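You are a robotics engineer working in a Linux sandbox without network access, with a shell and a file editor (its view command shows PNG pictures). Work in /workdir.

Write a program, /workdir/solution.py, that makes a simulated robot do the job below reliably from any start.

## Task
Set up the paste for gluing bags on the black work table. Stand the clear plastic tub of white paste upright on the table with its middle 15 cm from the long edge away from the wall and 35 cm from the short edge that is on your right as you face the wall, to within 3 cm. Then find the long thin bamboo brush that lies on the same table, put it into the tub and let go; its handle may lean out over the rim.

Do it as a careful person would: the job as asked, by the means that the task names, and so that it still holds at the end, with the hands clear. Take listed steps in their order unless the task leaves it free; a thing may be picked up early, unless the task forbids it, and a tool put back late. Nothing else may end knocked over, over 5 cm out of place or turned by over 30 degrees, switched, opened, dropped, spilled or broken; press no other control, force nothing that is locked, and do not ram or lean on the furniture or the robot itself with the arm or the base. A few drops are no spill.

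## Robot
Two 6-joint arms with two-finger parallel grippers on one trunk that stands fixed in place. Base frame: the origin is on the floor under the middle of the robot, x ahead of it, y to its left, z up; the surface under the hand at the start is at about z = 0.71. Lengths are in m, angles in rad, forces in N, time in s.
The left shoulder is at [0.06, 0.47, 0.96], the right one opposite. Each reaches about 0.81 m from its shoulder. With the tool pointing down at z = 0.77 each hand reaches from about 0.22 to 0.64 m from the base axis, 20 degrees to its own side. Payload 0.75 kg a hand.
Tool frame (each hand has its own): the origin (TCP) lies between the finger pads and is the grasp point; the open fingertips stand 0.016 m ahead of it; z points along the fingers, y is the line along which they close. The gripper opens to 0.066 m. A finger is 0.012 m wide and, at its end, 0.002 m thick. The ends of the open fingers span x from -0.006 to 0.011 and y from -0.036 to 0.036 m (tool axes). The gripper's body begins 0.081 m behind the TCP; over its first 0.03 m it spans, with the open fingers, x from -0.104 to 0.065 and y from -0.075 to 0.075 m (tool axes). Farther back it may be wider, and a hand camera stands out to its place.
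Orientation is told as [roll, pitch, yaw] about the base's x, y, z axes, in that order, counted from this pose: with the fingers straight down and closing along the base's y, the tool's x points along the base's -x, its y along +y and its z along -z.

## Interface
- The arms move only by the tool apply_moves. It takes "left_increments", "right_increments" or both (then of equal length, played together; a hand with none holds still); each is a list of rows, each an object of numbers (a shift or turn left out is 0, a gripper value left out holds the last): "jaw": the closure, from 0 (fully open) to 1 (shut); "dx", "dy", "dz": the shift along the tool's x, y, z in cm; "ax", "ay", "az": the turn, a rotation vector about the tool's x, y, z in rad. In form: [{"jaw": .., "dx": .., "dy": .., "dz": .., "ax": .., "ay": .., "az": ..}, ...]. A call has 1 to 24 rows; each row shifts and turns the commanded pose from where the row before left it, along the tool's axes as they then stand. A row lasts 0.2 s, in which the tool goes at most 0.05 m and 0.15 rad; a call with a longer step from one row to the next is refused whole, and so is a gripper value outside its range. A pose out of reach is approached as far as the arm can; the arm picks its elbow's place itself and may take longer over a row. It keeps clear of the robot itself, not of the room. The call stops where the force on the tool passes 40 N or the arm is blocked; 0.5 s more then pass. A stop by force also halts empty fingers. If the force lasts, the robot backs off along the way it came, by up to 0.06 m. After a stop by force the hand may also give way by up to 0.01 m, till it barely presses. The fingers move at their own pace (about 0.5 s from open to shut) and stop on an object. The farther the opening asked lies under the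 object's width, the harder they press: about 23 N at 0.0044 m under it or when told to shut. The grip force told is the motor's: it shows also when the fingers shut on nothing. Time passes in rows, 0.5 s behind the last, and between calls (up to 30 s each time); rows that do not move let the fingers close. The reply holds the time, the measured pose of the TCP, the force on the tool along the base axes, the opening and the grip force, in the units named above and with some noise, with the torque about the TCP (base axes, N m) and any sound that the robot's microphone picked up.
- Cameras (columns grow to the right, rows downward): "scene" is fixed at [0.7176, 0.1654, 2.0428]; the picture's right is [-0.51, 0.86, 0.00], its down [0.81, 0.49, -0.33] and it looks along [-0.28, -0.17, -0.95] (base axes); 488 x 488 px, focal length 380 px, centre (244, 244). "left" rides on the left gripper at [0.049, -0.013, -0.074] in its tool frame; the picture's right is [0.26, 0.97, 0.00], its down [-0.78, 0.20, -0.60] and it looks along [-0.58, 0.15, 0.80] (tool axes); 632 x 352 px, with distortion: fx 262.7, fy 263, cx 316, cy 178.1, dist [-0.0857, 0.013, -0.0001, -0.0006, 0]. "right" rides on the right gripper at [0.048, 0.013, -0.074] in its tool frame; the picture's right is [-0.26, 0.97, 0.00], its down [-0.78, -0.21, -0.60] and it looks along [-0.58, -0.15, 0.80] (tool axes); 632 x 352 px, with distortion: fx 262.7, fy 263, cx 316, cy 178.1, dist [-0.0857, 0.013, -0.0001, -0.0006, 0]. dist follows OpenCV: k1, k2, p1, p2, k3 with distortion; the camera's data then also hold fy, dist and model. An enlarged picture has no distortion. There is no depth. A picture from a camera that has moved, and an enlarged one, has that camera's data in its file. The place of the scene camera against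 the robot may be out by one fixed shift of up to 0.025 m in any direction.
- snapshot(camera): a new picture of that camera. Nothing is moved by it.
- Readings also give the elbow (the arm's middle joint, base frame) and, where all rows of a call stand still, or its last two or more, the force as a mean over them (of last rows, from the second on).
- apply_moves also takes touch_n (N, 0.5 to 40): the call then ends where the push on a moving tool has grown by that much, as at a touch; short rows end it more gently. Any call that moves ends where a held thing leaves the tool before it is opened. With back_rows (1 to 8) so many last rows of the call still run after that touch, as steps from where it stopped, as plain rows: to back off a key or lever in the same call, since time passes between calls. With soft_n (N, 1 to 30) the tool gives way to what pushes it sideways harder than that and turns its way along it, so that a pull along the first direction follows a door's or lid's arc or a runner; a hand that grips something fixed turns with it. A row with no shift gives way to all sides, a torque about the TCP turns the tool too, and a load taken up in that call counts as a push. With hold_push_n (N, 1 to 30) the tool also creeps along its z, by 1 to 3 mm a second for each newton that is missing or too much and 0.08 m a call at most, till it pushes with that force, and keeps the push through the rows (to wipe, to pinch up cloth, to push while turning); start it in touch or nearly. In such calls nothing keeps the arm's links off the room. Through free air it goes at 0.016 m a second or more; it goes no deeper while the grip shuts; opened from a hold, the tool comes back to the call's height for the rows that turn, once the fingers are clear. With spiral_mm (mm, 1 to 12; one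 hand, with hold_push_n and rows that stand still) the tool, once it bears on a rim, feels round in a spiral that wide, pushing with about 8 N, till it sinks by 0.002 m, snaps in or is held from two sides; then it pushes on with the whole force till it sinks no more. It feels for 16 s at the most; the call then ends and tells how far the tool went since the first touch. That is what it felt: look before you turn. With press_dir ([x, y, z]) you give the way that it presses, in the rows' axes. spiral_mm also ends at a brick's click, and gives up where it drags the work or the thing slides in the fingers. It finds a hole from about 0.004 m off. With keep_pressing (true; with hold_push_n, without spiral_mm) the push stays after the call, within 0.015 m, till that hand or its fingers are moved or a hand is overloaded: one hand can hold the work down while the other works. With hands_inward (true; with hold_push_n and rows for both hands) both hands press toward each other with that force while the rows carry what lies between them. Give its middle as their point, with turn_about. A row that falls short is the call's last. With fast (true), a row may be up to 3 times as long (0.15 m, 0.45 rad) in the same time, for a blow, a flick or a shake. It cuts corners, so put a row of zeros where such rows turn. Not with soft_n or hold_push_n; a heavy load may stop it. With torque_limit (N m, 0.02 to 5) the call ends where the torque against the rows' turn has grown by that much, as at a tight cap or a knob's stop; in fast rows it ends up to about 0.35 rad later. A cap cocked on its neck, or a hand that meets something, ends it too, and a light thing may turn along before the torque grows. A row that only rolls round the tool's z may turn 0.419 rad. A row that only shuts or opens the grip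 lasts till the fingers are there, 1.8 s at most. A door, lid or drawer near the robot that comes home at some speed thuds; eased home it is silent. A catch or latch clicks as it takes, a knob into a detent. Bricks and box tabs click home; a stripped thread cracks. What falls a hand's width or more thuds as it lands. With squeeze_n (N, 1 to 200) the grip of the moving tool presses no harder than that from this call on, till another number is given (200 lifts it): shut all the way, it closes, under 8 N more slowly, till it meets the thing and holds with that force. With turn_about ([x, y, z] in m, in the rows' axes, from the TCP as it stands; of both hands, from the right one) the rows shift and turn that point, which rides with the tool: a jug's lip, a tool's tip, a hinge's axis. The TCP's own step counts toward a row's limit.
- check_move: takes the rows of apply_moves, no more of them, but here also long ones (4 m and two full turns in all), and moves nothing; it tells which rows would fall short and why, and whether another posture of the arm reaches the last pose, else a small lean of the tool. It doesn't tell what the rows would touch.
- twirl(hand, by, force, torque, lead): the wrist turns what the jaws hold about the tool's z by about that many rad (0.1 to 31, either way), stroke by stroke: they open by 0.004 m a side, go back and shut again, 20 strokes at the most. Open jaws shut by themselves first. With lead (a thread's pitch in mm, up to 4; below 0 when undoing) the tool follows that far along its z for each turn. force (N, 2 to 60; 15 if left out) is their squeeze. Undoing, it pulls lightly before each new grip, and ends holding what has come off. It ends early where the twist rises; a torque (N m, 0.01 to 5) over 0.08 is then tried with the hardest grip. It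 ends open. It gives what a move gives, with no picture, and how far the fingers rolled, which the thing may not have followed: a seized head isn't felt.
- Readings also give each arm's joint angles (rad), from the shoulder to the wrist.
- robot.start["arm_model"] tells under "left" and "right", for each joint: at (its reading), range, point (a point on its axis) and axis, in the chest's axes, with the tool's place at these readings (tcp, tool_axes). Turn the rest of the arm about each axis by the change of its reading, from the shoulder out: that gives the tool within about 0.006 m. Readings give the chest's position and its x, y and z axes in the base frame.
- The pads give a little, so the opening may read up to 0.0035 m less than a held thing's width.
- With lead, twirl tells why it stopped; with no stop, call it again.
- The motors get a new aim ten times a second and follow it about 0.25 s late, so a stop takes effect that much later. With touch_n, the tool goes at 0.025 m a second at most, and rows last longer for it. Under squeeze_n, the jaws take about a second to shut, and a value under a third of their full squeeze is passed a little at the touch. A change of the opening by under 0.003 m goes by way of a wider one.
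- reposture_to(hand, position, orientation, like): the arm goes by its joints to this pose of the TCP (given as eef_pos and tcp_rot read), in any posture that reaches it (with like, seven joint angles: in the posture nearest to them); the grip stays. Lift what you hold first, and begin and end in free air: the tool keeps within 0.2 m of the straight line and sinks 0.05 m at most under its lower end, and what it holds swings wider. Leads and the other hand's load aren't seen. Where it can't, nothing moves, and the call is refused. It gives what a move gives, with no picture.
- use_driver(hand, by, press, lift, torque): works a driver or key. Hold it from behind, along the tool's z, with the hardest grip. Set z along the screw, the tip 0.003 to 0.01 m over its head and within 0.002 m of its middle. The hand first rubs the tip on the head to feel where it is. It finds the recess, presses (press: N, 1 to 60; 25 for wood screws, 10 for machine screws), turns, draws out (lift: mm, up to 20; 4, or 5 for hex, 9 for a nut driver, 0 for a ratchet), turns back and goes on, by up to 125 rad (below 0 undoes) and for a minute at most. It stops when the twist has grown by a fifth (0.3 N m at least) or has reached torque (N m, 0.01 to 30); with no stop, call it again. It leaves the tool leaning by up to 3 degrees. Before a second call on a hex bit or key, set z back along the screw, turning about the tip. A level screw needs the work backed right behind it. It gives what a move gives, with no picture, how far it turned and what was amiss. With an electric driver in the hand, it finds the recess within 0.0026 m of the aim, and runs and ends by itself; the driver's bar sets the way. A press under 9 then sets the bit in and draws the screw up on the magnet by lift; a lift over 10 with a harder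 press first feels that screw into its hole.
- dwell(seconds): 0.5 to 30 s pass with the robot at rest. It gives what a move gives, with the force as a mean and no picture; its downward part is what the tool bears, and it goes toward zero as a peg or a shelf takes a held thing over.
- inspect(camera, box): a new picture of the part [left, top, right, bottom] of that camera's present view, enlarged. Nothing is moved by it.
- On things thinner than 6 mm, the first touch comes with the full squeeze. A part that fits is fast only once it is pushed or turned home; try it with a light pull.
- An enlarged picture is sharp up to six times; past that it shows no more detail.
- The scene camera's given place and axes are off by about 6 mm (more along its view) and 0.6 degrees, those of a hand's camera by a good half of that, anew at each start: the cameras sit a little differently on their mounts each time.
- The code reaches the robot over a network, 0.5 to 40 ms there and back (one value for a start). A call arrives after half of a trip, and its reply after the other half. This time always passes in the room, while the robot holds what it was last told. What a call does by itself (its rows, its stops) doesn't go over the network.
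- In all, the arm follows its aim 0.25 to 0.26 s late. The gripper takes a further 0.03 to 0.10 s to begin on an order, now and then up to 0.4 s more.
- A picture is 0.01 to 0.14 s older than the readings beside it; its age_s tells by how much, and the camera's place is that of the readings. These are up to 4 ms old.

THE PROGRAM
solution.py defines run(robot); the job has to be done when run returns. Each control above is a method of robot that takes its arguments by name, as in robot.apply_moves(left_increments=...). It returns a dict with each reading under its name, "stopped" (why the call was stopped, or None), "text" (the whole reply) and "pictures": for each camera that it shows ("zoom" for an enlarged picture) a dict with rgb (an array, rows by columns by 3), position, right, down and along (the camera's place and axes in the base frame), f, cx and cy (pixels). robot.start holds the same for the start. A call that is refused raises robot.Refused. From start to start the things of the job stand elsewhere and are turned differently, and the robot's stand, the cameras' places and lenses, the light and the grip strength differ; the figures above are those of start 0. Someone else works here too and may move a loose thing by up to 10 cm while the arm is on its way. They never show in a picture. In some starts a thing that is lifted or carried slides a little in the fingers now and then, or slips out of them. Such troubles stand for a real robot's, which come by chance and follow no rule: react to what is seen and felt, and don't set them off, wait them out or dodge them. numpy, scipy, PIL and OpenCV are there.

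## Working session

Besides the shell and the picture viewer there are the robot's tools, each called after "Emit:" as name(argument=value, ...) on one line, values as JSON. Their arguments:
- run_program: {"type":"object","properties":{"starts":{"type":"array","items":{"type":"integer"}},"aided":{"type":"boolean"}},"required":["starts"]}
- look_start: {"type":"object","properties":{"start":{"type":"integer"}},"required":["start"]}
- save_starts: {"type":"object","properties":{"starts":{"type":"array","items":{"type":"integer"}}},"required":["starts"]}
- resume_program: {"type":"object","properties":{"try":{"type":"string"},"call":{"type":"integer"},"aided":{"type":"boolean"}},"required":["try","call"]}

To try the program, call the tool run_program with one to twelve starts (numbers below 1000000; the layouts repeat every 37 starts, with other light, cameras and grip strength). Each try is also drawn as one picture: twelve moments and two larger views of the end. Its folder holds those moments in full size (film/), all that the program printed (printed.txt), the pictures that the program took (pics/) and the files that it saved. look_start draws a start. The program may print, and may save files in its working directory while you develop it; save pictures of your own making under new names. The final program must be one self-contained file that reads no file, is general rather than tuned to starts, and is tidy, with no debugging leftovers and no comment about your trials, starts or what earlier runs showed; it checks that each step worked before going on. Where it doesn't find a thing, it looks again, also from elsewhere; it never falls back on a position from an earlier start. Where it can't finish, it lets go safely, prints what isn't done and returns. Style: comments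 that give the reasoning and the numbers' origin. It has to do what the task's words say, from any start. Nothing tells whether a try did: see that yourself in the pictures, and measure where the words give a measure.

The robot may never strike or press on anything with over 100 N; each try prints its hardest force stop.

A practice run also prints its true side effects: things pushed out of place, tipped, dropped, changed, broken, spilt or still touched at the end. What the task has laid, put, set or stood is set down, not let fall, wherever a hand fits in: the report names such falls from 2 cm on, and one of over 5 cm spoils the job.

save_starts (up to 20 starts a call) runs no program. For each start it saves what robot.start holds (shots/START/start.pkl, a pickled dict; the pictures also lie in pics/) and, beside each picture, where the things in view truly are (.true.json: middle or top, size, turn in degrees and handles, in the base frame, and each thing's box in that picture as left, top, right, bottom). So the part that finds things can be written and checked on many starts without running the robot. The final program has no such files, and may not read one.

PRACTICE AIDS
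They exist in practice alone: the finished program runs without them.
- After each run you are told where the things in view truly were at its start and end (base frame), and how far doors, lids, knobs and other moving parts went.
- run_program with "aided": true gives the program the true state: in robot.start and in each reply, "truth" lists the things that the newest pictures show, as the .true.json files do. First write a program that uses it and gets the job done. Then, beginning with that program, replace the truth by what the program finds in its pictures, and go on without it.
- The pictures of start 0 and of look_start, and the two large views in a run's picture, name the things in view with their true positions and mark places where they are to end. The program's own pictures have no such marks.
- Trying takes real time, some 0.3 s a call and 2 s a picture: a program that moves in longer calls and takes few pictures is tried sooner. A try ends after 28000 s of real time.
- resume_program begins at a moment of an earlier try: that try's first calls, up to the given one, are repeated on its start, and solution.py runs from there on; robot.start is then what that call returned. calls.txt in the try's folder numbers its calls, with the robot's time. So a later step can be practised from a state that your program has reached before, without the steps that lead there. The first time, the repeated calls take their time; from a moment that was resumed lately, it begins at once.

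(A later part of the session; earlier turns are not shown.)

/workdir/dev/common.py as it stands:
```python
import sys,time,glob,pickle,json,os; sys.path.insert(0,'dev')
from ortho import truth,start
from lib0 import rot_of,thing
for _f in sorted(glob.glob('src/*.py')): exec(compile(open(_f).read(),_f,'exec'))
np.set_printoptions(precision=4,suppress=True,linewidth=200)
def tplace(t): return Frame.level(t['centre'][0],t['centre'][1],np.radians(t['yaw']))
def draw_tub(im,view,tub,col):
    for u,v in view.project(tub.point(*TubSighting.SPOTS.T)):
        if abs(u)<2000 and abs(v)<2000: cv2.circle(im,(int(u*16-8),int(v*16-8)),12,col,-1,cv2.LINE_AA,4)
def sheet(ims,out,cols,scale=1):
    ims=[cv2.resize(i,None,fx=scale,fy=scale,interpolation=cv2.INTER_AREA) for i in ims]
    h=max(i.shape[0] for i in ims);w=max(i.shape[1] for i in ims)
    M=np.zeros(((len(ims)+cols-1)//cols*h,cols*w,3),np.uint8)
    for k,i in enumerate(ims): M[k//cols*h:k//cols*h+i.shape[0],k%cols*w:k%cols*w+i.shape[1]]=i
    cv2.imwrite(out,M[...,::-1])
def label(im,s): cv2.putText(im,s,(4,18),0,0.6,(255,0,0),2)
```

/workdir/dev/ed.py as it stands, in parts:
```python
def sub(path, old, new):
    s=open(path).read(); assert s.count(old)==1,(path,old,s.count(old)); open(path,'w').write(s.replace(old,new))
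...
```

```bash
cd /workdir && cat src/30_tub.py; cat dev/t_look.py; cat dev/ed.py; cat dev/build.sh
```

```text
# --------------------------------------------------------------------------
# Finding the tub
# --------------------------------------------------------------------------

def whiteness(view, area, half):
    """The picture scaled from 0 (the bare table) to 1 (paste and paper), as found within an area."""
    light, seen, _ = view.flatten(view.light, area, half, 0.004)
    black, white = np.percentile(light[seen], (20, 95)) if seen.any() else (0.0, 1.0)
    return np.clip((view.light - black) / max(white - black, 0.5), 0, 1).astype(np.float32)


def search_paste(view, area, half, turns):
    """Rough frames of paste-sized white patches with dark round them, best first.

    Their middles lie within `half` of the area's, and their yaw is its yaw plus one of `turns`.
    """
    cell = 0.004
    layer = whiteness(view, area, np.add(half, 0.05)) - 0.5
    size = np.hypot(*half) + PASTE_HALF[0] + 0.02
    cells = PASTE_HALF / cell
    rows, columns = (int(1.8 * c) | 1 for c in cells)
    found = []
    for angle in turns:
        frame = area.turned(angle)
        white, seen, points = view.flatten(layer, frame.shifted(PASTE_HEIGHT * UP), (size, size), cell)
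        white *= seen       # what is hidden speaks neither for nor against
        sides = []
        for sign in (-1, 1):        # strips 14 mm outside the patch: past the smears, inside the rim
            sides.append(slid(cv2.blur(white, (columns, 3)), sign * (cells[0] + 3.5), 0))
            sides.append(slid(cv2.blur(white, (3, rows)), 0, sign * (cells[1] + 3.5)))
        score = cv2.blur(white, (columns, rows)) - 0.7 * np.mean(sides, 0) - 0.3 * np.max(sides, 0)
        score[(np.abs(area.local(points)[..., :2]) > half).any(-1)] = 0
        for _ in range(2):
            index = np.unravel_index(np.argmax(score), score.shape)
            found.append((score[index], frame.shifted(points[index] - frame.middle - PASTE_HEIGHT * UP)))
            score[np.linalg.norm(points - points[index], axis=-1) < 0.08] = 0
    distinct = []
    for score, frame in sorted(found, key=lambda f: -f[0]):
        if score > 0.25 and all(np.linalg.norm(frame.middle - d.middle) > 0.05 for d in distinct):
            distinct.append(frame)
    return distinct[:3]


class TubSighting:
    """The tub's frame as fitted to a picture by the bead of its rim and the edge of its paste.

    With `tcp`, the picture is a hand camera's, which truly is tilted by some degrees and some
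    millimetres higher or lower than read. That is solved for too: `tilt` is the hand's error,
    `view` the corrected camera, and `tub` lies to the read TCP as it does to the true one.
    """

    RIM, RIM_NORMALS = outline(RIM_HALF, 120)
    EDGE, EDGE_NORMALS = outline(PASTE_HALF + 0.002, 60)       # smears widen the paste by 2 mm
    IS_RIM = np.arange(180) < 120
    SPOTS = np.c_[np.r_[RIM, EDGE], np.where(IS_RIM, RIM_HEIGHT, PASTE_HEIGHT)]
    NORMALS = np.r_[RIM_NORMALS, EDGE_NORMALS]
    STEP = 0.0005
    REACH = 0.03

    def __init__(self, view, rough, tcp=None):
        self.given, self.pivot = view, np.zeros(3) if tcp is None else tcp
        # How far x, y, yaw, height and the two tilts may be from the rough frame (one sigma).
        self.spread = np.r_[0.02, 0.02, 0.15, (1e-5,) * 3 if tcp is None else (0.007, 0.06, 0.06)]
        self.first = np.r_[rough.middle[:2], rough.yaw, TABLE_Z, 0.0, 0.0]
        state = self.first
        for blurs in ((0.004, 0.003, 0.002), (0.002, 0.0015, 0.001), (0.001, 0.0005)):
            state = self.improve(state, blurs)
        self.view, self.tub = self.unpack(state)
        self.tilt = np.r_[state[4:], 0.0]
        response, visible, ground, _, _ = self.probe(state)
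        middle = response.shape[1] // 2
        fits = response[:, middle - 3:middle + 4].max(1) > 0.4
        self.score = fits.sum()
        # The bead only shows against what is clearly darker than the paste: not against paper or floor.
        edges = visible & ~self.IS_RIM
        rims = visible & self.IS_RIM & (ground < (np.median(ground[edges]) if edges.any() else 0) - 0.5)
        rim, edge = (fits[part].sum() / max(part.sum(), 10) for part in (rims, edges))
        self.shares = rim, edge
        self.agrees = rim > 0.7 and rim + edge > 1.15       # smears hide up to two thirds of the paste's edge

    def unpack(self, state):
        return self.given.moved(rotvec=(state[4], state[5], 0), about=self.pivot), Frame.level(*state[:4])

    def probe(self, state):
        """Looks sideways from each outline point: how much each spot there is like bead or edge (0 to 1)."""
        view, tub = self.unpack(state)
        points = tub.point(*self.SPOTS.T)
        outward = self.NORMALS @ np.array([tub.along, tub.across])
        tangent = np.cross(UP, outward)
        sideways = np.cross(tangent, points - view.position)
        sideways *= np.sign((sideways * outward).sum(1, keepdims=True))
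        sideways /= np.linalg.norm(sideways, axis=1, keepdims=True)
        flank = 7       # the bead is 2 mm thick: 3.5 mm to its side is background
        count = int(self.REACH / self.STEP) + flank
        probes = points[:, None] + sideways[:, None] * self.STEP * np.arange(-count, count + 1)[:, None]
        # Averaging 2 mm along the outline lowers the grain and blurs what only crosses it.
        samples = [view.sample(view.light, probes + d * tangent[:, None]) for d in (-0.002, 0, 0.002)]
        light, seen = cv2.GaussianBlur(np.mean([s[0] for s in samples], 0), (5, 1), 1.0), samples[1][1]
        inner, centre, outer = light[:, :-2 * flank], light[:, flank:-flank], light[:, 2 * flank:]
        # The bead is about a third brighter than the table, the paste three times as bright.
        response = np.where(self.IS_RIM[:, None], (centre - np.maximum(inner, outer)) / 0.12, (inner - outer) / 0.7)
        clear = seen[:, :-2 * flank] & seen[:, flank:-flank] & seen[:, 2 * flank:]
        middle = clear.shape[1] // 2
        return np.clip(response, 0, 1) * clear, clear[:, middle], np.maximum(inner, outer)[:, middle], points, sideways

    def improve(self, state, blurs):
        """A random search, ever narrower, for the state that lays most outline points on their like.

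        Smears and glints are stronger than the bead, so the best spot of each probe can't be trusted.
        """
        response, visible, _, points, sideways = self.probe(state)
        view = self.unpack(state)[0]
        slopes = []
        for k in range(6):
            camera, tub = self.unpack(state + 0.01 * self.spread * np.eye(6)[k])
            # The moved outline as the unmoved camera would have to see it.
            seen = (tub.point(*self.SPOTS.T) - camera.position) @ camera.axes.T @ view.axes + view.position
            slopes.append(((seen - points) * sideways).sum(1) / 0.01)
        slopes = np.array(slopes)[:, visible] / self.STEP
        response = response[visible]
        if len(response) < 12:
            return state
        weights = np.where(self.IS_RIM, 1.0, 0.7)[visible]
        random = np.random.default_rng(0)
        prior = (self.first - state) / self.spread
        # Start from states that keep the outline within about twice the first blur.
        stiffness = slopes @ slopes.T / len(response) / (2 * blurs[0] / self.STEP) ** 2
        mean, covariance = np.zeros(6), np.linalg.inv(np.eye(6) + 2 * stiffness)
        for blur in np.repeat(blurs, 3):
            width = int(2 * blur / self.STEP) | 1
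            soft = cv2.blur(cv2.dilate(response.astype(np.float32), np.ones((1, width // 2 | 1))), (width, 1))
            soft[:, [0, -1]] = 0
            trials = random.multivariate_normal(mean, covariance, 1500)
            index = np.clip(np.rint(trials @ slopes).astype(int) + soft.shape[1] // 2, 0, soft.shape[1] - 1)
            score = soft[np.arange(len(soft)), index] @ weights - 0.8 * ((trials - prior) ** 2).sum(1)
            best = trials[np.argsort(score)[-60:]]
            mean, covariance = best.mean(0), 0.8 * np.cov(best.T) + 0.3 * covariance
        return state + mean * self.spread


def sight_tub(view, rough_frames, tcp=None):
    """The best of the fits from these rough frames, or None if none agrees with the picture."""
    sightings = [TubSighting(view, rough, tcp) for rough in rough_frames]
    return max((s for s in sightings if s.agrees), key=lambda s: s.score, default=None)


def in_paste(points, tub):
    """Whether points lie over the tub's floor; the margin takes in its sloping walls' foot."""
    return (np.abs(tub.local(points)[..., :2]) < PASTE_HALF + 0.015).all(-1)


def gap_to_tub(points, tub):
    """The least distance of these points from the tub's walls, inside or outside."""
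    local = tub.local(points)
    share = np.clip(local[:, 2:] / RIM_HEIGHT, 0, 1)
    beyond = np.abs(local[:, :2]) - (PASTE_HALF + share * (RIM_HALF - PASTE_HALF))
    sideways = np.where((beyond > 0).all(1), np.hypot(*beyond.T), beyond.max(1))
    return np.hypot(sideways, np.maximum(local[:, 2] - RIM_HEIGHT, 0)).min()
exec(open('dev/common.py').read())
# usage: run:call,call ...   replays hand sightings of the tub from the true frame
def hand_view(L,c):
    h=L[c][1]['camera'];last=[l[2] for l in L[:c] if 'left_opening' in l[2]][-1]
    v=View(L[c][2]['pictures'][h]);P=Pose(last[h+'_eef_pos'],rot_of(last[h+'_tcp_rot']))
    for sd in (-1,1): v.hide(P.place(finger_points(last[h+'_opening'],sd,0.003)))
    return v,P
def last_truth(L,c,name):
    for l in L[c::-1]:
        for t in l[2].get('truth',[]) or []:
            if t['name']==name: return t
if __name__=='__main__':
  ims=[]
  for a in sys.argv[1:]:
    d,cs=a.split(':'); L=pickle.load(open(f'runs/{d}/log.pkl','rb'))
    for c in map(int,cs.split(',')):
        v,P=hand_view(L,c);t=tplace(last_truth(L,c,'clear paste tub'))
        R=search_paste(v,t,(0.03,0.03),np.radians(np.arange(-15,16,7.5)))+around(t,0.02)
        S=[TubSighting(v,r,P.point) for r in R];b=max(S,key=lambda s:s.score)
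        print(d,c,((b.tub.middle-t.middle)*1000).round(0),np.degrees(b.tub.yaw-t.yaw).round(1),np.degrees(b.tilt[:2]).round(1),b.score,b.agrees,np.round(b.shares,2),[int(s.score) for s in S])
        im=(np.clip(v.rgb/255,0,1)**0.7*255*(0.7+0.3*v.free[...,None])).astype(np.uint8);draw_tub(im,b.view,b.tub,(0,255,0));label(im,f'{d} #{c} {b.agrees}');ims.append(im)
  sheet(ims,'dev/m1.png',3,0.95)
def sub(path, old, new):
    s=open(path).read(); assert s.count(old)==1,(path,old,s.count(old)); open(path,'w').write(s.replace(old,new))
J='src/60_job.py';A='src/50_arm.py';T='src/30_tub.py';B='src/40_brush.py';P='src/55_plan.py'
#!/bin/bash
cd /workdir
if [ "$1" = spy ]; then cat src/*.py dev/spy.py $2 > solution.py; else cat src/*.py > solution.py; fi
python3 -c "import ast;ast.parse(open('solution.py').read())" && wc -l solution.py
```

```bash
cd /workdir && python3 dev/t_look.py 010_start22:57,59; cat src/20_table.py src/40_brush.py src/55_plan.py
```

```text
010_start22 57 [-1.  2. -7.] -1.6 [-0.8  0.6] 52 True [1.   0.48] [52, 44, 52, 50, 47, 50, 46, 46, 52]
010_start22 59 [ 6. 10. -1.] 4.6 [-0.1  1.6] 25 False [0.  0.7] [22, 20, 23, 13, 21, 25, 18, 16, 24]


# --------------------------------------------------------------------------
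# Finding the table
# --------------------------------------------------------------------------

def search_table(view):
    """The table-sized box whose outline best parts dark inside from light outside."""
    cell = 0.008
    half = TABLE_HALF / cell
    best_score, best = 0.0, None
    for yaw in np.radians(np.arange(0, 180, 1.5)):
        # The arms reach 0.8 m, so 1.3 m round a point ahead of the robot takes in any usable table.
        light, seen, points = view.flatten(view.light, Frame.level(0.5, 0, yaw), (1.3, 1.3), cell)
        seen = seen.astype(np.float32)
        score = np.zeros_like(light)
        for axis in (0, 1):
            step = np.eye(2)[axis]
            rise = slid(light, *(2 * step)) - slid(light, *(-2 * step))
            rise *= slid(seen, *(2 * step)) * slid(seen, *(-2 * step))
            run = int(2 * half[1 - axis]) | 1
            for side in (-1, 1):
                # Clipped, so that a long faint edge counts for more than a short glaring one.
                edge = cv2.boxFilter(np.clip(side * rise, -0.15, 0.6), -1, (1, run) if axis else (run, 1),
                                     normalize=False, borderType=cv2.BORDER_CONSTANT)
                score += slid(edge, *(side * half[axis] * step))
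        index = np.unravel_index(np.argmax(score), score.shape)
        if score[index] > best_score:
            best_score, best = score[index], Frame.level(*points[index][:2], yaw)
    return best


def find_table(view):
    """The table's frame and the error of the scene camera's height, or None.

    The frame's `across` points to the wall, so that `along` points to the right of someone who
    faces it. The robot can't stand in the wall: the long edge nearer to it is the open one.
    """
    table = search_table(view)
    if table is None:
        return None
    if table.across @ table.middle < 0:
        table = table.turned(np.pi)
    half = TABLE_HALF
    spots, normals = [], []
    for axis in (0, 1):
        for side in (-1, 1):
            for run in np.arange(0.08 - half[1 - axis], half[1 - axis] - 0.08, 0.008):  # not the round corners
                spots.append(side * half[axis] * np.eye(2)[axis] + run * np.eye(2)[1 - axis])
                normals.append(side * np.eye(2)[axis])
    spots, normals = np.array(spots), np.array(normals)
    state = np.r_[table.middle[:2], table.yaw, 0.0]
    for reach in (0.03, 0.015, 0.012):
        table, camera = Frame.level(*state[:3]), view.moved(shift=state[3] * UP)
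        steps = np.arange(-reach, reach + 1e-6, 0.001)
        probes = spots[:, None] + normals[:, None] * steps[:, None]
        grey, seen = camera.sample(view.rgb.mean(2), table.point(probes[..., 0], probes[..., 1]))
        rise = cv2.GaussianBlur(np.gradient(grey, axis=1), (9, 1), 1.5)
        at = steps[0] + 0.001 * peak_offset(rise, rise.argmax(1))
        good = seen.all(1) & (grey[:, -3:].mean(1) > 1.6 * grey[:, :3].mean(1))
        if good.sum() < 20:
            return None
        pixels = camera.project(table.point(*(spots + normals * at[:, None]).T))[good]

        def misfit(s):
            top = Frame.level(*s[:3])
            found = top.local(view.moved(shift=s[3] * UP).meet(pixels, top))[:, :2]
            # In units of 1.5 mm; the last term says that the camera's height is good to 25 mm.
            return np.r_[((found - spots[good]) * normals[good]).sum(1) / 0.0015, s[3] / 0.025]

        fit = least_squares(misfit, state, loss="cauchy", x_scale=0.01)
        state = fit.x
    agreeing = normals[good][np.abs(fit.fun[:-1]) < 2.5]
    # The goal is measured from the front and the right edge: 12 cm of each must really be seen.
    if (agreeing[:, 1] < 0).sum() < 15 or (agreeing[:, 0] > 0).sum() < 15:
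        return None
    return Frame.level(*state[:3]), state[3]


# --------------------------------------------------------------------------
# Finding the brush. Its frame lies on its axis, half way along it, and points to the head.
# --------------------------------------------------------------------------

WOOD_CONTRAST = 0.15    # bamboo is warmer than table, paper and floor by about 0.5; grain is 0.05


def wood_contrast(warmth, cell):
    """How much warmer a strip along the rows' direction is than both of its sides.

    Being thin tells the bamboo from the yellow card, whatever the colour of the light.
    """
    strip = cv2.blur(warmth, (int(0.006 / cell) | 1, 3))
    gap = round(0.013 / cell)
    return strip - np.maximum(np.roll(strip, gap, 1), np.roll(strip, -gap, 1))


def search_wood(view, area, half, turns, cell):
    """The most bamboo-like line in the area's plane with its middle within `half` of the area's, or None."""
    size = np.hypot(*half) + WOOD_LENGTH / 2
    run = int(WOOD_LENGTH / cell) | 1
    best_score, best = 0.05, None      # at least 5 cm of full contrast: more than the bag's slit
    for angle in turns:
        frame = area.turned(angle)
        warmth, seen, points = view.flatten(view.warmth, frame, (size, size), cell)
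        seen = cv2.erode(seen.astype(np.uint8), np.ones((3, 3), np.uint8))
        wood = np.clip(wood_contrast(warmth, cell) / (2 * WOOD_CONTRAST), 0, 1) * seen
        score = cell * cv2.boxFilter(wood, -1, (1, run), normalize=False, borderType=cv2.BORDER_CONSTANT)
        score[(np.abs(area.local(points)[..., :2]) > half).any(-1)] = 0
        index = np.unravel_index(np.argmax(score), score.shape)
        if score[index] > best_score:
            best_score, best = score[index], frame.shifted(points[index] - frame.middle)
    return best


def trace_wood(view, line):
    """Follows the bamboo along a rough line. Gives its two ends and whether each is a true one.

    An end is not a true one where the bamboo leaves the picture or goes behind a finger.
    The ends lie in the line's plane, in the line's direction; None if there's too little bamboo.
    """
    cell = 0.001
    for half_width in (0.026, 0.020, 0.020):
        warmth, seen, points = view.flatten(view.warmth, line, (0.26, half_width), cell)
        edge = 14                                # columns that have no neighbour on one side
        contrast = wood_contrast(warmth, cell)[:, edge:-edge]
        seen = seen[:, seen.shape[1] // 2 - 4:seen.shape[1] // 2 + 5].all(1)
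        level = np.median(np.sort(contrast.max(1) * seen)[-50:])
        if level < WOOD_CONTRAST:
            return None
        wood = seen & (contrast.max(1) > 0.3 * level)      # through the tub's wall it has 0.4 of its contrast
        # Bridge glints, paste specks and the tub's rim, then keep the longest stretch.
        wood = cv2.morphologyEx(wood[:, None].astype(np.uint8), cv2.MORPH_CLOSE, np.ones((9, 1), np.uint8))
        count, labels = cv2.connectedComponents(wood)
        if count < 2:
            return None
        rows = np.flatnonzero(labels[:, 0] == 1 + np.argmax(np.bincount(labels[:, 0])[1:]))
        if len(rows) < 40:
            return None
        weight = np.maximum(contrast[rows] - 0.3 * level, 1e-6)
        offsets = (np.arange(contrast.shape[1]) - contrast.shape[1] // 2) * cell
        along = (rows - len(warmth) // 2) * cell
        centre = np.polyval(np.polyfit(along, weight @ offsets / weight.sum(1), 1), along[[0, -1]])
        ends = line.point(along[[0, -1]], centre)
        line = Frame(ends.mean(0), ends[1] - ends[0], np.cross(line.normal, ends[1] - ends[0]))
    return ends, np.array([seen[max(rows[0] - 8, 0)], seen[min(rows[-1] + 8, len(seen) - 1)]])


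def head_evidence(view, ends):
    """For each end of the bamboo, how strongly something thin goes on beyond it."""
    evidence = []
    for end, other in (ends, ends[::-1]):
        points = Frame(end, end - other).point(np.arange(0.005, HEAD_LENGTH - 0.008, 0.001)[:, None],
                                               np.arange(-0.014, 0.0141, 0.001)[None, :])
        colour = np.log(view.sample(view.rgb, points)[0] + 10)
        middle = colour[:, 11:18]
        differs = [np.abs(middle - side.mean(1, keepdims=True)).mean((1, 2))
                   for side in (colour[:, :5], colour[:, -5:])]
        evidence.append(np.minimum(*differs).mean())    # an edge behind it differs on one side only
    return evidence


def rest_of_brush(view, ends, tub):
    """The brush's frame from the bamboo's ends as they seem to lie on the table, or None.

    A picture has no depth. But the brush lies flat, lies across the tub or leans on its rim,
    and of these ways only the true one gives it its known length.
    """
    butt, neck = ends if np.argmax(head_evidence(view, ends)) else ends[::-1]
    low = np.array([butt, neck + (neck - butt) * HEAD_LENGTH / WOOD_LENGTH])
    high = view.meet(view.project(low), tub.shifted((RIM_HEIGHT + BRUSH_RADIUS) * UP))
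    steps = np.linspace(0, 1, 131)

    def within(line, half):
        return (np.abs(tub.local(np.linspace(*line, len(steps)))[:, :2]) < half).all(1)

    ways = [] if within(low, PASTE_HALF).any() else [low]
    over = within(high, RIM_HALF)
    if over[len(over) // 2] and not over[0] and not over[-1]:
        ways.append(high)
    for k in np.flatnonzero(over[1:] != over[:-1]):
        down = int(steps[k] < 0.5)          # the longer side of the rim goes down
        if over[k + down] == in_paste(low[down], tub):
            way = low.copy()
            way[1 - down] += (high - low)[1 - down] / abs(steps[k] - down)
            ways.append(way)
    errors = [abs(np.linalg.norm(tip - butt) - 2 * BRUSH_HALF) for butt, tip in ways]
    if min(errors, default=np.inf) > 0.03:       # more is a partly hidden brush, or something else
        return None
    butt, tip = ways[np.argmin(errors)]
    return Frame((butt + tip) / 2, tip - butt)


def sight_brush(view, guess, window, tcp):
    """The brush's frame near a guess as a hand camera shows it, and the hand's error of tilt, or None.

    The error is known where both ends of the bamboo show: 1 degree changes its length by 6 mm.
    """
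    line = search_wood(view, guess, (window + 0.03, window), np.radians(np.arange(-15, 16, 3)), 0.002)
    traced = line and trace_wood(view, line)
    if not traced:
        return None
    ends, true_ends = traced
    tilt = np.zeros(3)
    if true_ends.all():
        pixels = view.project(ends)

        def ends_at(angle):
            return view.moved(rotvec=angle * guess.across, about=tcp).meet(pixels, guess)

        angle = min(np.arange(-0.2, 0.2, 0.002), key=lambda a: np.hypot(
            (np.linalg.norm(np.subtract(*ends_at(a))) - WOOD_LENGTH) / 0.006, a / 0.06))
        ends, tilt = ends_at(angle), angle * guess.across
    along = unit(ends[1] - ends[0])
    if true_ends.any():
        middle = (ends + np.outer((BRUSH_HALF, -NECK), along))[true_ends].mean(0)
    else:
        middle = ends[0] + along * ((guess.middle - ends[0]) @ along)
    return Frame(middle, along), tilt


def brush_points(brush):
    return brush.point(np.linspace(-BRUSH_HALF, BRUSH_HALF, 40))


def lies_in(brush, tub):
    tip = brush.point(BRUSH_HALF)
    return bool(in_paste(tip, tub)) and tip[2] < TABLE_Z + 0.02


# --------------------------------------------------------------------------
# Choosing grips
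# --------------------------------------------------------------------------

def wall_grip(wall, side):
    """One finger inside a wall of the tub (0 to 3, short ones even) and one outside, 14 mm under the rim.

    The pads lean as the wall does. A short wall takes 2 degrees more, by which the far end sags.
    """
    distance, lean = ((0.094, np.radians(24)), (0.063, np.radians(18)))[wall % 2]
    outward = wall * np.pi / 2
    return Pose.facing(distance * heading(outward) + 0.056 * UP, outward + side * np.pi / 2,
                       lean * heading(outward + np.pi / 2))


def brush_grip(yaw, shift, pitch, roll=0.0):
    """Across the handle with the fingertips level with its underside; `pitch` leans the hand to the butt."""
    return Pose.facing((shift, 0, 0), yaw, (roll, -pitch, 0)).backed(FINGERTIP - BRUSH_RADIUS)


def brush_in_tub(tub):
    """The brush at rest in the tub: its tip in the paste, its handle on the rim of a short wall.

    The tip is 18 mm short of the far wall's foot, and the brush's middle is 42 mm inside the rim,
    so it goes in and stays in even if it is 2 cm out along its length.
    """
    tip = tub.point(PASTE_HALF[0] - 0.018, 0, PASTE_HEIGHT)
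    along = unit(tip - tub.point(-RIM_HALF[0], 0, RIM_HEIGHT + BRUSH_RADIUS))
    return Frame(tip - BRUSH_HALF * along, along)


def tub_look(grasp, tub):
    """A pose near a grasp from which the whole tub shows beyond the fingertips."""
    return Pose(tub.point(0, 0, RIM_HEIGHT / 2) - grasp.axes @ (-0.09, 0, 0.18), grasp.axes)


def brush_look(grasp, brush):
    """A pose over one end of the brush, from which all of it shows between the open fingers."""
    back = np.sign(grasp.axes[:, 0] @ brush.along) * brush.along
    look = Pose.facing(brush.middle + 0.11 * back + 0.12 * UP, grasp.lean_and_yaw()[1])
    return look.shifted(0.06 * UP) if meets_bench(look) else look


def strain(arm, *poses):
    """A cost for poses near the arm's ends, where the hand truly lies up to 10 degrees from its reading."""
    return sum(max(1 - arm.slack(p) / 0.12, 0) ** 2 + 0.05 * arm.twist(p) ** 2 for p in poses)


def farthest_leg(arm, grip, tub, goal):
    """The tub's frame as near to the goal as this grip can bring it, or None. Its yaw stays."""
    way = (goal.middle - tub.middle) * (1, 1, 0)
    ends = (tub.shifted(share * way) for share in np.arange(1, 0.25, -0.05))
    return next((end for end in ends if arm.reaches(grip.on(end), 0.02)), None)


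def tub_plans(arms, tub, brush, goal):
    """(arm, grip) for moving the tub, best first. What one arm leaves of the way, a later round does."""
    plans = []
    for arm, wall, side in product(arms, range(4), (-1, 1)):
        grip = wall_grip(wall, side)
        grasp, end = grip.on(tub), farthest_leg(arm, grip, tub, goal)
        if end is None or not arm.reaches(grasp, 0.02) or not arm.reaches(arm.drawn_in(tub_look(grasp, tub), 0.02)):
            continue
        if brush and cdist(grasp.place(HAND_AT_TUB), brush_points(brush)).min() < MARGIN + BRUSH_RADIUS:
            continue
        # A short wall is better to see, and has more room inside it for the finger.
        cost = strain(arm, grasp, grip.on(end)) + wall % 2 + 30 * np.linalg.norm((end.middle - goal.middle)[:2])
        plans.append((cost, arm, grip))
    return [plan[1:] for plan in sorted(plans, key=lambda plan: plan[0])]


def brush_plans(arms, brush, tub, ends, paper_under):
    """(arm, grip when taking, grip when laying, end) for bringing the brush to one of `ends`, best first.

    The handle is round, so a hand that has to roll to reach it can stand upright again to lay it.
    """
    plans = []
    for arm, yaw, shift, pitch in product(arms, (0, np.pi), (0.015, -0.005, 0.035), np.radians((10, 0, 20))):
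        laying = brush_grip(yaw, shift, pitch)
        end_costs = [(strain(arm, laying.on(end)), k) for k, end in enumerate(ends)
                     if arm.reaches(laying.on(end), 0.02)
                     and gap_to_tub(laying.on(end).place(HAND_AT_BRUSH), tub) > 1.5 * MARGIN]
        for roll in np.radians((0, -10, 10, -20, 20)) if end_costs else ():
            taking = brush_grip(yaw, shift, pitch, roll)
            grasp = taking.on(brush)
            hand = grasp.place(HAND_AT_BRUSH)
            if not arm.reaches(grasp) or gap_to_tub(hand, tub) < MARGIN:
                continue
            # The stacks of paper are 9 cm high, and a picture doesn't tell them from a flat sheet.
            low = np.maximum(TABLE_Z + 0.09 + MARGIN - hand[:, 2], 0) * paper_under(hand)
            # The first of each choice is the best: the most room in the tub, and the most of it in view.
            oddness = 0.2 * yaw + 20 * abs(shift - 0.015) + 2 * abs(pitch - np.radians(10)) + 8 * roll ** 2
            cost = strain(arm, grasp) + min(end_costs)[0] + 40 * low.max() + oddness
            plans.append((cost, arm, taking, laying, ends[min(end_costs)[1]]))
    return [plan[1:] for plan in sorted(plans, key=lambda plan: plan[0])]
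```

View /workdir/dev/m1.png

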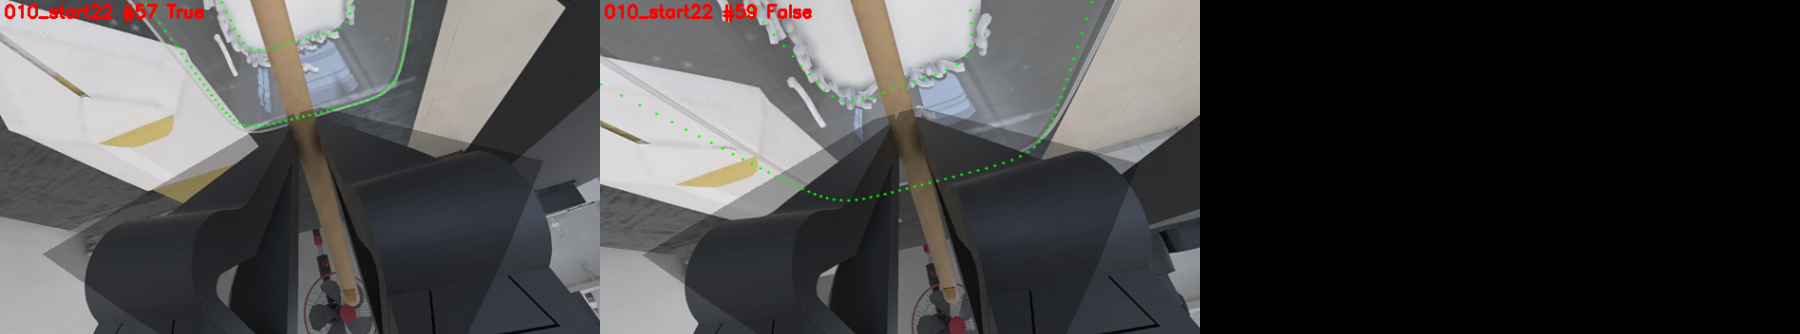

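```bash
cd /workdir && cat dev/t_agree.py; cat dev/common.py; cat dev/spy.py; ls runs | tail -30; cat dev/slides.py
```

```text
import os; os.environ['OMP_NUM_THREADS']='1'; os.environ['OPENBLAS_NUM_THREADS']='1'
__name__='x'
exec(open('dev/t_look.py').read())
__name__='__main__'
cv2.setNumThreads(1)
from multiprocessing import Pool
def job(d):
    L=pickle.load(open(d+'/log.pkl','rb'));out=[];rng=np.random.default_rng(1)
    lines=open(d+'/trace.txt').read().splitlines()
    for k,l in enumerate(lines[:-1]):
        if ('snaps left' in l or 'snaps right' in l) and 'see_tub' in lines[k+1] or ('snaps right' in l and d.endswith('009_start10') and l.startswith('#47')):
            c=int(l.split()[0][1:]);v,P=hand_view(L,c);t=tplace(last_truth(L,c,'clear paste tub'))
            o=[x[2] for x in L[:c] if 'left_opening' in x[2]][-1][L[c][1]['camera']+'_opening']
            kind=('ins' if o<0.02 else 'grasp')+('_far' if P.point[2]>0.85 else '_mid' if P.point[2]>0.79 or o<0.02 else '_near')
            for m in range(3):
                g=t if m==0 else t.shifted(heading(rng.uniform(0,7))*rng.uniform(0.05,0.1))
                w=0.03
                R=search_paste(v,g,(w,w),np.radians(np.arange(-15,16,7.5)))+around(g,0.02)
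                S=[TubSighting(v,r,P.point) for r in R]
                out.append((d,c,kind,m,[(s.score,*s.shares,np.linalg.norm((s.tub.middle-g.middle)[:2]),np.linalg.norm((s.tub.middle-t.middle)[:2])) for s in S]))
    return out
with Pool(os.cpu_count()) as p: res=sum(p.map(job,sorted(glob.glob('runs/00[89]_start*'))),[])
pickle.dump(res,open('dev/agree.pkl','wb'))
import sys,time,glob,pickle,json,os; sys.path.insert(0,'dev')
from ortho import truth,start
from lib0 import rot_of,thing
for _f in sorted(glob.glob('src/*.py')): exec(compile(open(_f).read(),_f,'exec'))
np.set_printoptions(precision=4,suppress=True,linewidth=200)
def tplace(t): return Frame.level(t['centre'][0],t['centre'][1],np.radians(t['yaw']))
def draw_tub(im,view,tub,col):
    for u,v in view.project(tub.point(*TubSighting.SPOTS.T)):
        if abs(u)<2000 and abs(v)<2000: cv2.circle(im,(int(u*16-8),int(v*16-8)),12,col,-1,cv2.LINE_AA,4)
def sheet(ims,out,cols,scale=1):
    ims=[cv2.resize(i,None,fx=scale,fy=scale,interpolation=cv2.INTER_AREA) for i in ims]
    h=max(i.shape[0] for i in ims);w=max(i.shape[1] for i in ims)
    M=np.zeros(((len(ims)+cols-1)//cols*h,cols*w,3),np.uint8)
    for k,i in enumerate(ims): M[k//cols*h:k//cols*h+i.shape[0],k%cols*w:k%cols*w+i.shape[1]]=i
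    cv2.imwrite(out,M[...,::-1])
def label(im,s): cv2.putText(im,s,(4,18),0,0.6,(255,0,0),2)


# ---- development only: logs every call beside the truth ----
import pickle as _pickle, traceback as _tb
np.set_printoptions(precision=4, suppress=True, linewidth=200)
_run = run
class _Spy:
    def __init__(s, robot):
        s._r, s.start, s.Refused, s.log = robot, robot.start, robot.Refused, []
        s.note('start', {}, robot.start)
    def note(s, name, kw, r):
        s.log.append((name, kw, dict(r)))
        t = {x['name']: x for x in r.get('truth', []) or []}
        out = f"#{len(s.log)-1} {name[:5]}"
        if name == 'apply_moves':
            h = 'left' if 'left_increments' in kw else 'right'
            out += f" t={r['clock']} {h[0]} {r[h+'_eef_pos']} o={r[h+'_opening']} F={r[h+'_ft_force']}"
            if 'hold_push_n' in kw: out += ' push'
            if r['stopped']: out += f" STOP {r['stopped']}"
            extra = [k for k in r if not k.startswith(('left', 'right', 'chest')) and k not in ('clock', 'text', 'truth', 'pictures', 'stopped')]
            for k in extra: out += f" [{k}: {r[k]}]"
        elif name == 'check_move': out += ' ' + r['text'][:150]
        elif name == 'snapshot': out += ' ' + kw['camera']
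        for k, n in (('clear paste tub', 'T'), ('bamboo paste brush', 'B')):
            if k in t:
                v = f" | {n} {t[k]['centre']} y{t[k]['yaw']:.0f} t{t[k]['tilt']} z{t[k]['foot_top_z'][0]}"
                if s.__dict__.get(n) != v: out += v
                s.__dict__[n] = v
        print(out)
    def __getattr__(s, name):
        f = getattr(s._r, name)
        def call(**kw):
            r = f(**kw); s.note(name, kw, r); return r
        return call
def _wrap(name):
    f = getattr(Job, name)
    def g(self, arm, guess, window, tilt):
        r = f(self, arm, guess, window, tilt)
        print('   ', name, (guess.local(r[0].middle) * 1000).round(0), 'yaw', round(np.degrees(wrap(r[0].yaw - guess.yaw)), 1), 'tilt', np.degrees(r[1][:2]).round(1), 'at', r[0].middle)
        return r
    setattr(Job, name, g)
_wrap('see_tub'); _wrap('see_brush')
_sv = Job.survey
def _survey(self):
    t, b = _sv(self)
    print('    survey tub', t.middle, round(np.degrees(t.yaw)), 'off', (self.goal.local(t.middle)[:2] * 1000).round(0), 'brush', b and (b.middle, round(np.degrees(b.yaw)), round(np.degrees(b.slope))))
    return t, b
Job.survey = _survey
ROUNDS = 7
def run(robot):
    spy = _Spy(robot)
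    import builtins, sys, io
    buf = io.StringIO(); old = sys.stdout; sys.stdout = buf
    try:
        _run(spy)
    except Exception:
        print(_tb.format_exc()); buf.write('CRASH\n')
    finally:
        sys.stdout = old
        open('trace.txt', 'w').write(buf.getvalue())
        _pickle.dump(spy.log, open('log.pkl', 'wb'))
        print('\n'.join(l[:110] for l in buf.getvalue().splitlines() if l[0] not in '# '))
008_start4
008_start5
008_start6
008_start7
008_start8
008_start9
009_start1
009_start10
009_start13
009_start14
009_start15
009_start16
009_start17
009_start18
009_start19
009_start20
009_start3
009_start5
010_start20
010_start21
010_start22
010_start23
010_start24
010_start25
010_start26
010_start27
010_start28
010_start29
010_start30
010_start31
exec(open('dev/common.py').read())
for d in sorted(glob.glob(f'runs/{sys.argv[1]}_start*'),key=lambda s:int(s.split('start')[1])):
    L=pickle.load(open(d+'/log.pkl','rb'))
    cur=None;out=[]
    for c,(n,kw,r) in enumerate(L):
        if n!='apply_moves': continue
        h='left' if 'left_increments' in kw else 'right'
        o=r[h+'_opening']; T={t['name']:t for t in r.get('truth',[]) or []}
        P=Pose(r[h+'_eef_pos'],rot_of(r[h+'_tcp_rot']))
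        if o<0.016:
            nm='bamboo paste brush' if o>0.0068 else 'clear paste tub'
            if nm in T:
                t=T[nm]; loc=(np.array(t['centre'])-P.point)@P.axes*1000
                out.append(f"{nm[0]}{c}:{loc[0]:.0f},{loc[1]:.0f},{loc[2]:.0f}/o{o*1000:.0f}"+(f"/t{t['tilt']}" if nm[0]=='c' else '')+(' STOP' if r['stopped'] else ''))
        elif out and out[-1]!='\n   ': out.append('\n   ')
    print(d,'\n    '+' '.join(out).rstrip())
```

```bash
cd /workdir && python3 - <<'E'
exec(open('dev/ed.py').read())
sub(T,"        self.shares = rim, edge\n","        self.shares = rim, edge, rims.sum(), edges.sum()\n")
E
sed -i "s#runs/00\[89\]_start\*#runs/0[01][089]_start*#" dev/t_agree.py; nproc; python3 dev/t_look.py 010_start22:57,59; time python3 dev/t_agree.py; grep -n "push" -B3 -A3 runs/010_start20/trace.txt | head -40;  grep -n "push" -B3 -A3 runs/010_start31/trace.txt | head -12
```

```text
2
010_start22 57 [-1.  2. -7.] -1.6 [-0.8  0.6] 52 True [ 1.    0.48 20.   21.  ] [52, 44, 52, 50, 47, 50, 46, 46, 52]
010_start22 59 [ 6. 10. -1.] 4.6 [-0.1  1.6] 25 False [ 0.   0.7  8.  27. ] [22, 20, 23, 13, 21, 25, 18, 16, 24]
21-#17 apply t=19.2 r [0.3582, -0.0572, 0.7826] o=0.0041 F=[8.2, 9.4, -10.2] | T [0.357, 0.036, 0.76] y-90 t2 z0.719
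22-#18 apply t=21.7 r [0.3897, -0.2431, 0.7916] o=0.0041 F=[11.8, 7.1, -10.0] | T [0.388, -0.151, 0.771] y-90 t2 z0.731
23-#19 apply t=22.4 r [0.3902, -0.2481, 0.7902] o=0.0041 F=[13.8, 6.6, -9.6] | T [0.389, -0.156, 0.769] y-90 t2 z0.729
24:#20 apply t=25.8 r [0.395, -0.2474, 0.7901] o=0.0041 F=[3.0, 1.1, 4.4] push | T [0.394, -0.155, 0.77] y-90 t1 z0.732
25-#21 apply t=27.1 r [0.3947, -0.2479, 0.7892] o=0.0502 F=[4.1, -0.2, -1.1] | T [0.394, -0.157, 0.745] y-90 t0 z0.71
26-#22 apply t=28.6 r [0.3882, -0.2756, 0.8649] o=0.0502 F=[-2.7, 1.4, -10.1]
27-#23 apply t=30.9 r [0.1228, -0.2232, 1.0113] o=0.066 F=[0.3, -3.7, -9.1]
--
57-#46 apply t=53.3 r [0.4593, -0.3963, 0.7389] o=0.034 F=[4.4, -1.0, 4.8]
58-#47 snaps right
59-    see_brush [-2.  0.  0.] yaw -0.2 tilt [-1.3 -1.5] at [ 0.4459 -0.3846  0.7157]
60:#48 apply t=55.9 r [0.4577, -0.3967, 0.7274] o=0.034 F=[-1.6, 0.1, 5.8] push
61-#49 apply t=56.6 r [0.4576, -0.3971, 0.727] o=0.02 F=[-5.3, -1.1, 5.6]
62:#50 apply t=57.9 r [0.4574, -0.3967, 0.7264] o=0.0192 F=[-3.6, -1.0, 13.5] push
63-#51 apply t=58.9 r [0.4587, -0.3956, 0.7261] o=0.0085 F=[-7.7, -0.5, 10.6] | B [0.446, -0.383, 0.715] y-42 t0 z0.71
64-#52 apply t=61.2 r [0.4514, -0.3968, 0.8711] o=0.0084 F=[-2.4, 0.3, -9.1] | B [0.438, -0.385, 0.86] y-42 t3 z0.852
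65-#53 apply t=65.9 r [0.3939, -0.1691, 0.8851] o=0.0084 F=[-13.1, -16.0, 0.1] | B [0.395, -0.189, 0.884] y89 t27 z0.819
24-#20 apply t=22.4 r [0.3898, -0.1874, 0.7998] o=0.0048 F=[11.9, 8.2, -8.5] | T [0.391, -0.094, 0.773] y-91 t3 z0.731
25-#21 apply t=23.1 r [0.3906, -0.19, 0.7985] o=0.0048 F=[8.2, 5.5, -5.7] | T [0.393, -0.097, 0.771] y-91 t4 z0.729
26-#22 apply t=23.9 r [0.3922, -0.1915, 0.7978] o=0.0048 F=[3.2, 2.6, -2.2] | T [0.395, -0.099, 0.77] y-91 t4 z0.727
27:#23 apply t=27.2 r [0.3944, -0.1905, 0.7886] o=0.0048 F=[0.7, 0.0, 5.2] push | T [0.398, -0.098, 0.761] y-91 t4 z0.718
28-#24 apply t=28.2 r [0.3953, -0.1904, 0.7884] o=0.0496 F=[0.0, -0.6, 3.9] | T [0.397, -0.099, 0.745] y-93 t0 z0.71
29-#25 apply t=29.8 r [0.3861, -0.2161, 0.8638] o=0.0496 F=[-2.2, 0.0, -9.5]
30-#26 apply t=31.9 r [0.1218, -0.2206, 1.0102] o=0.0656 F=[1.0, 0.8, -8.8]
--
56-#46 apply t=52.6 r [0.5257, -0.3744, 0.7379] o=0.0337 F=[-9.7, -0.9, 6.1]
57-#47 snaps right
58-    see_brush [5. 0. 0.] yaw 0.0 tilt [-0.5  2.1] at [ 0.5186 -0.3769  0.7157]
59:#48 apply t=55.2 r [0.5271, -0.3748, 0.7283] o=0.0337 F=[-13.6, -3.1, 9.0] push
real	2m20.217s
user	4m12.992s
sys	0m1.196s
```

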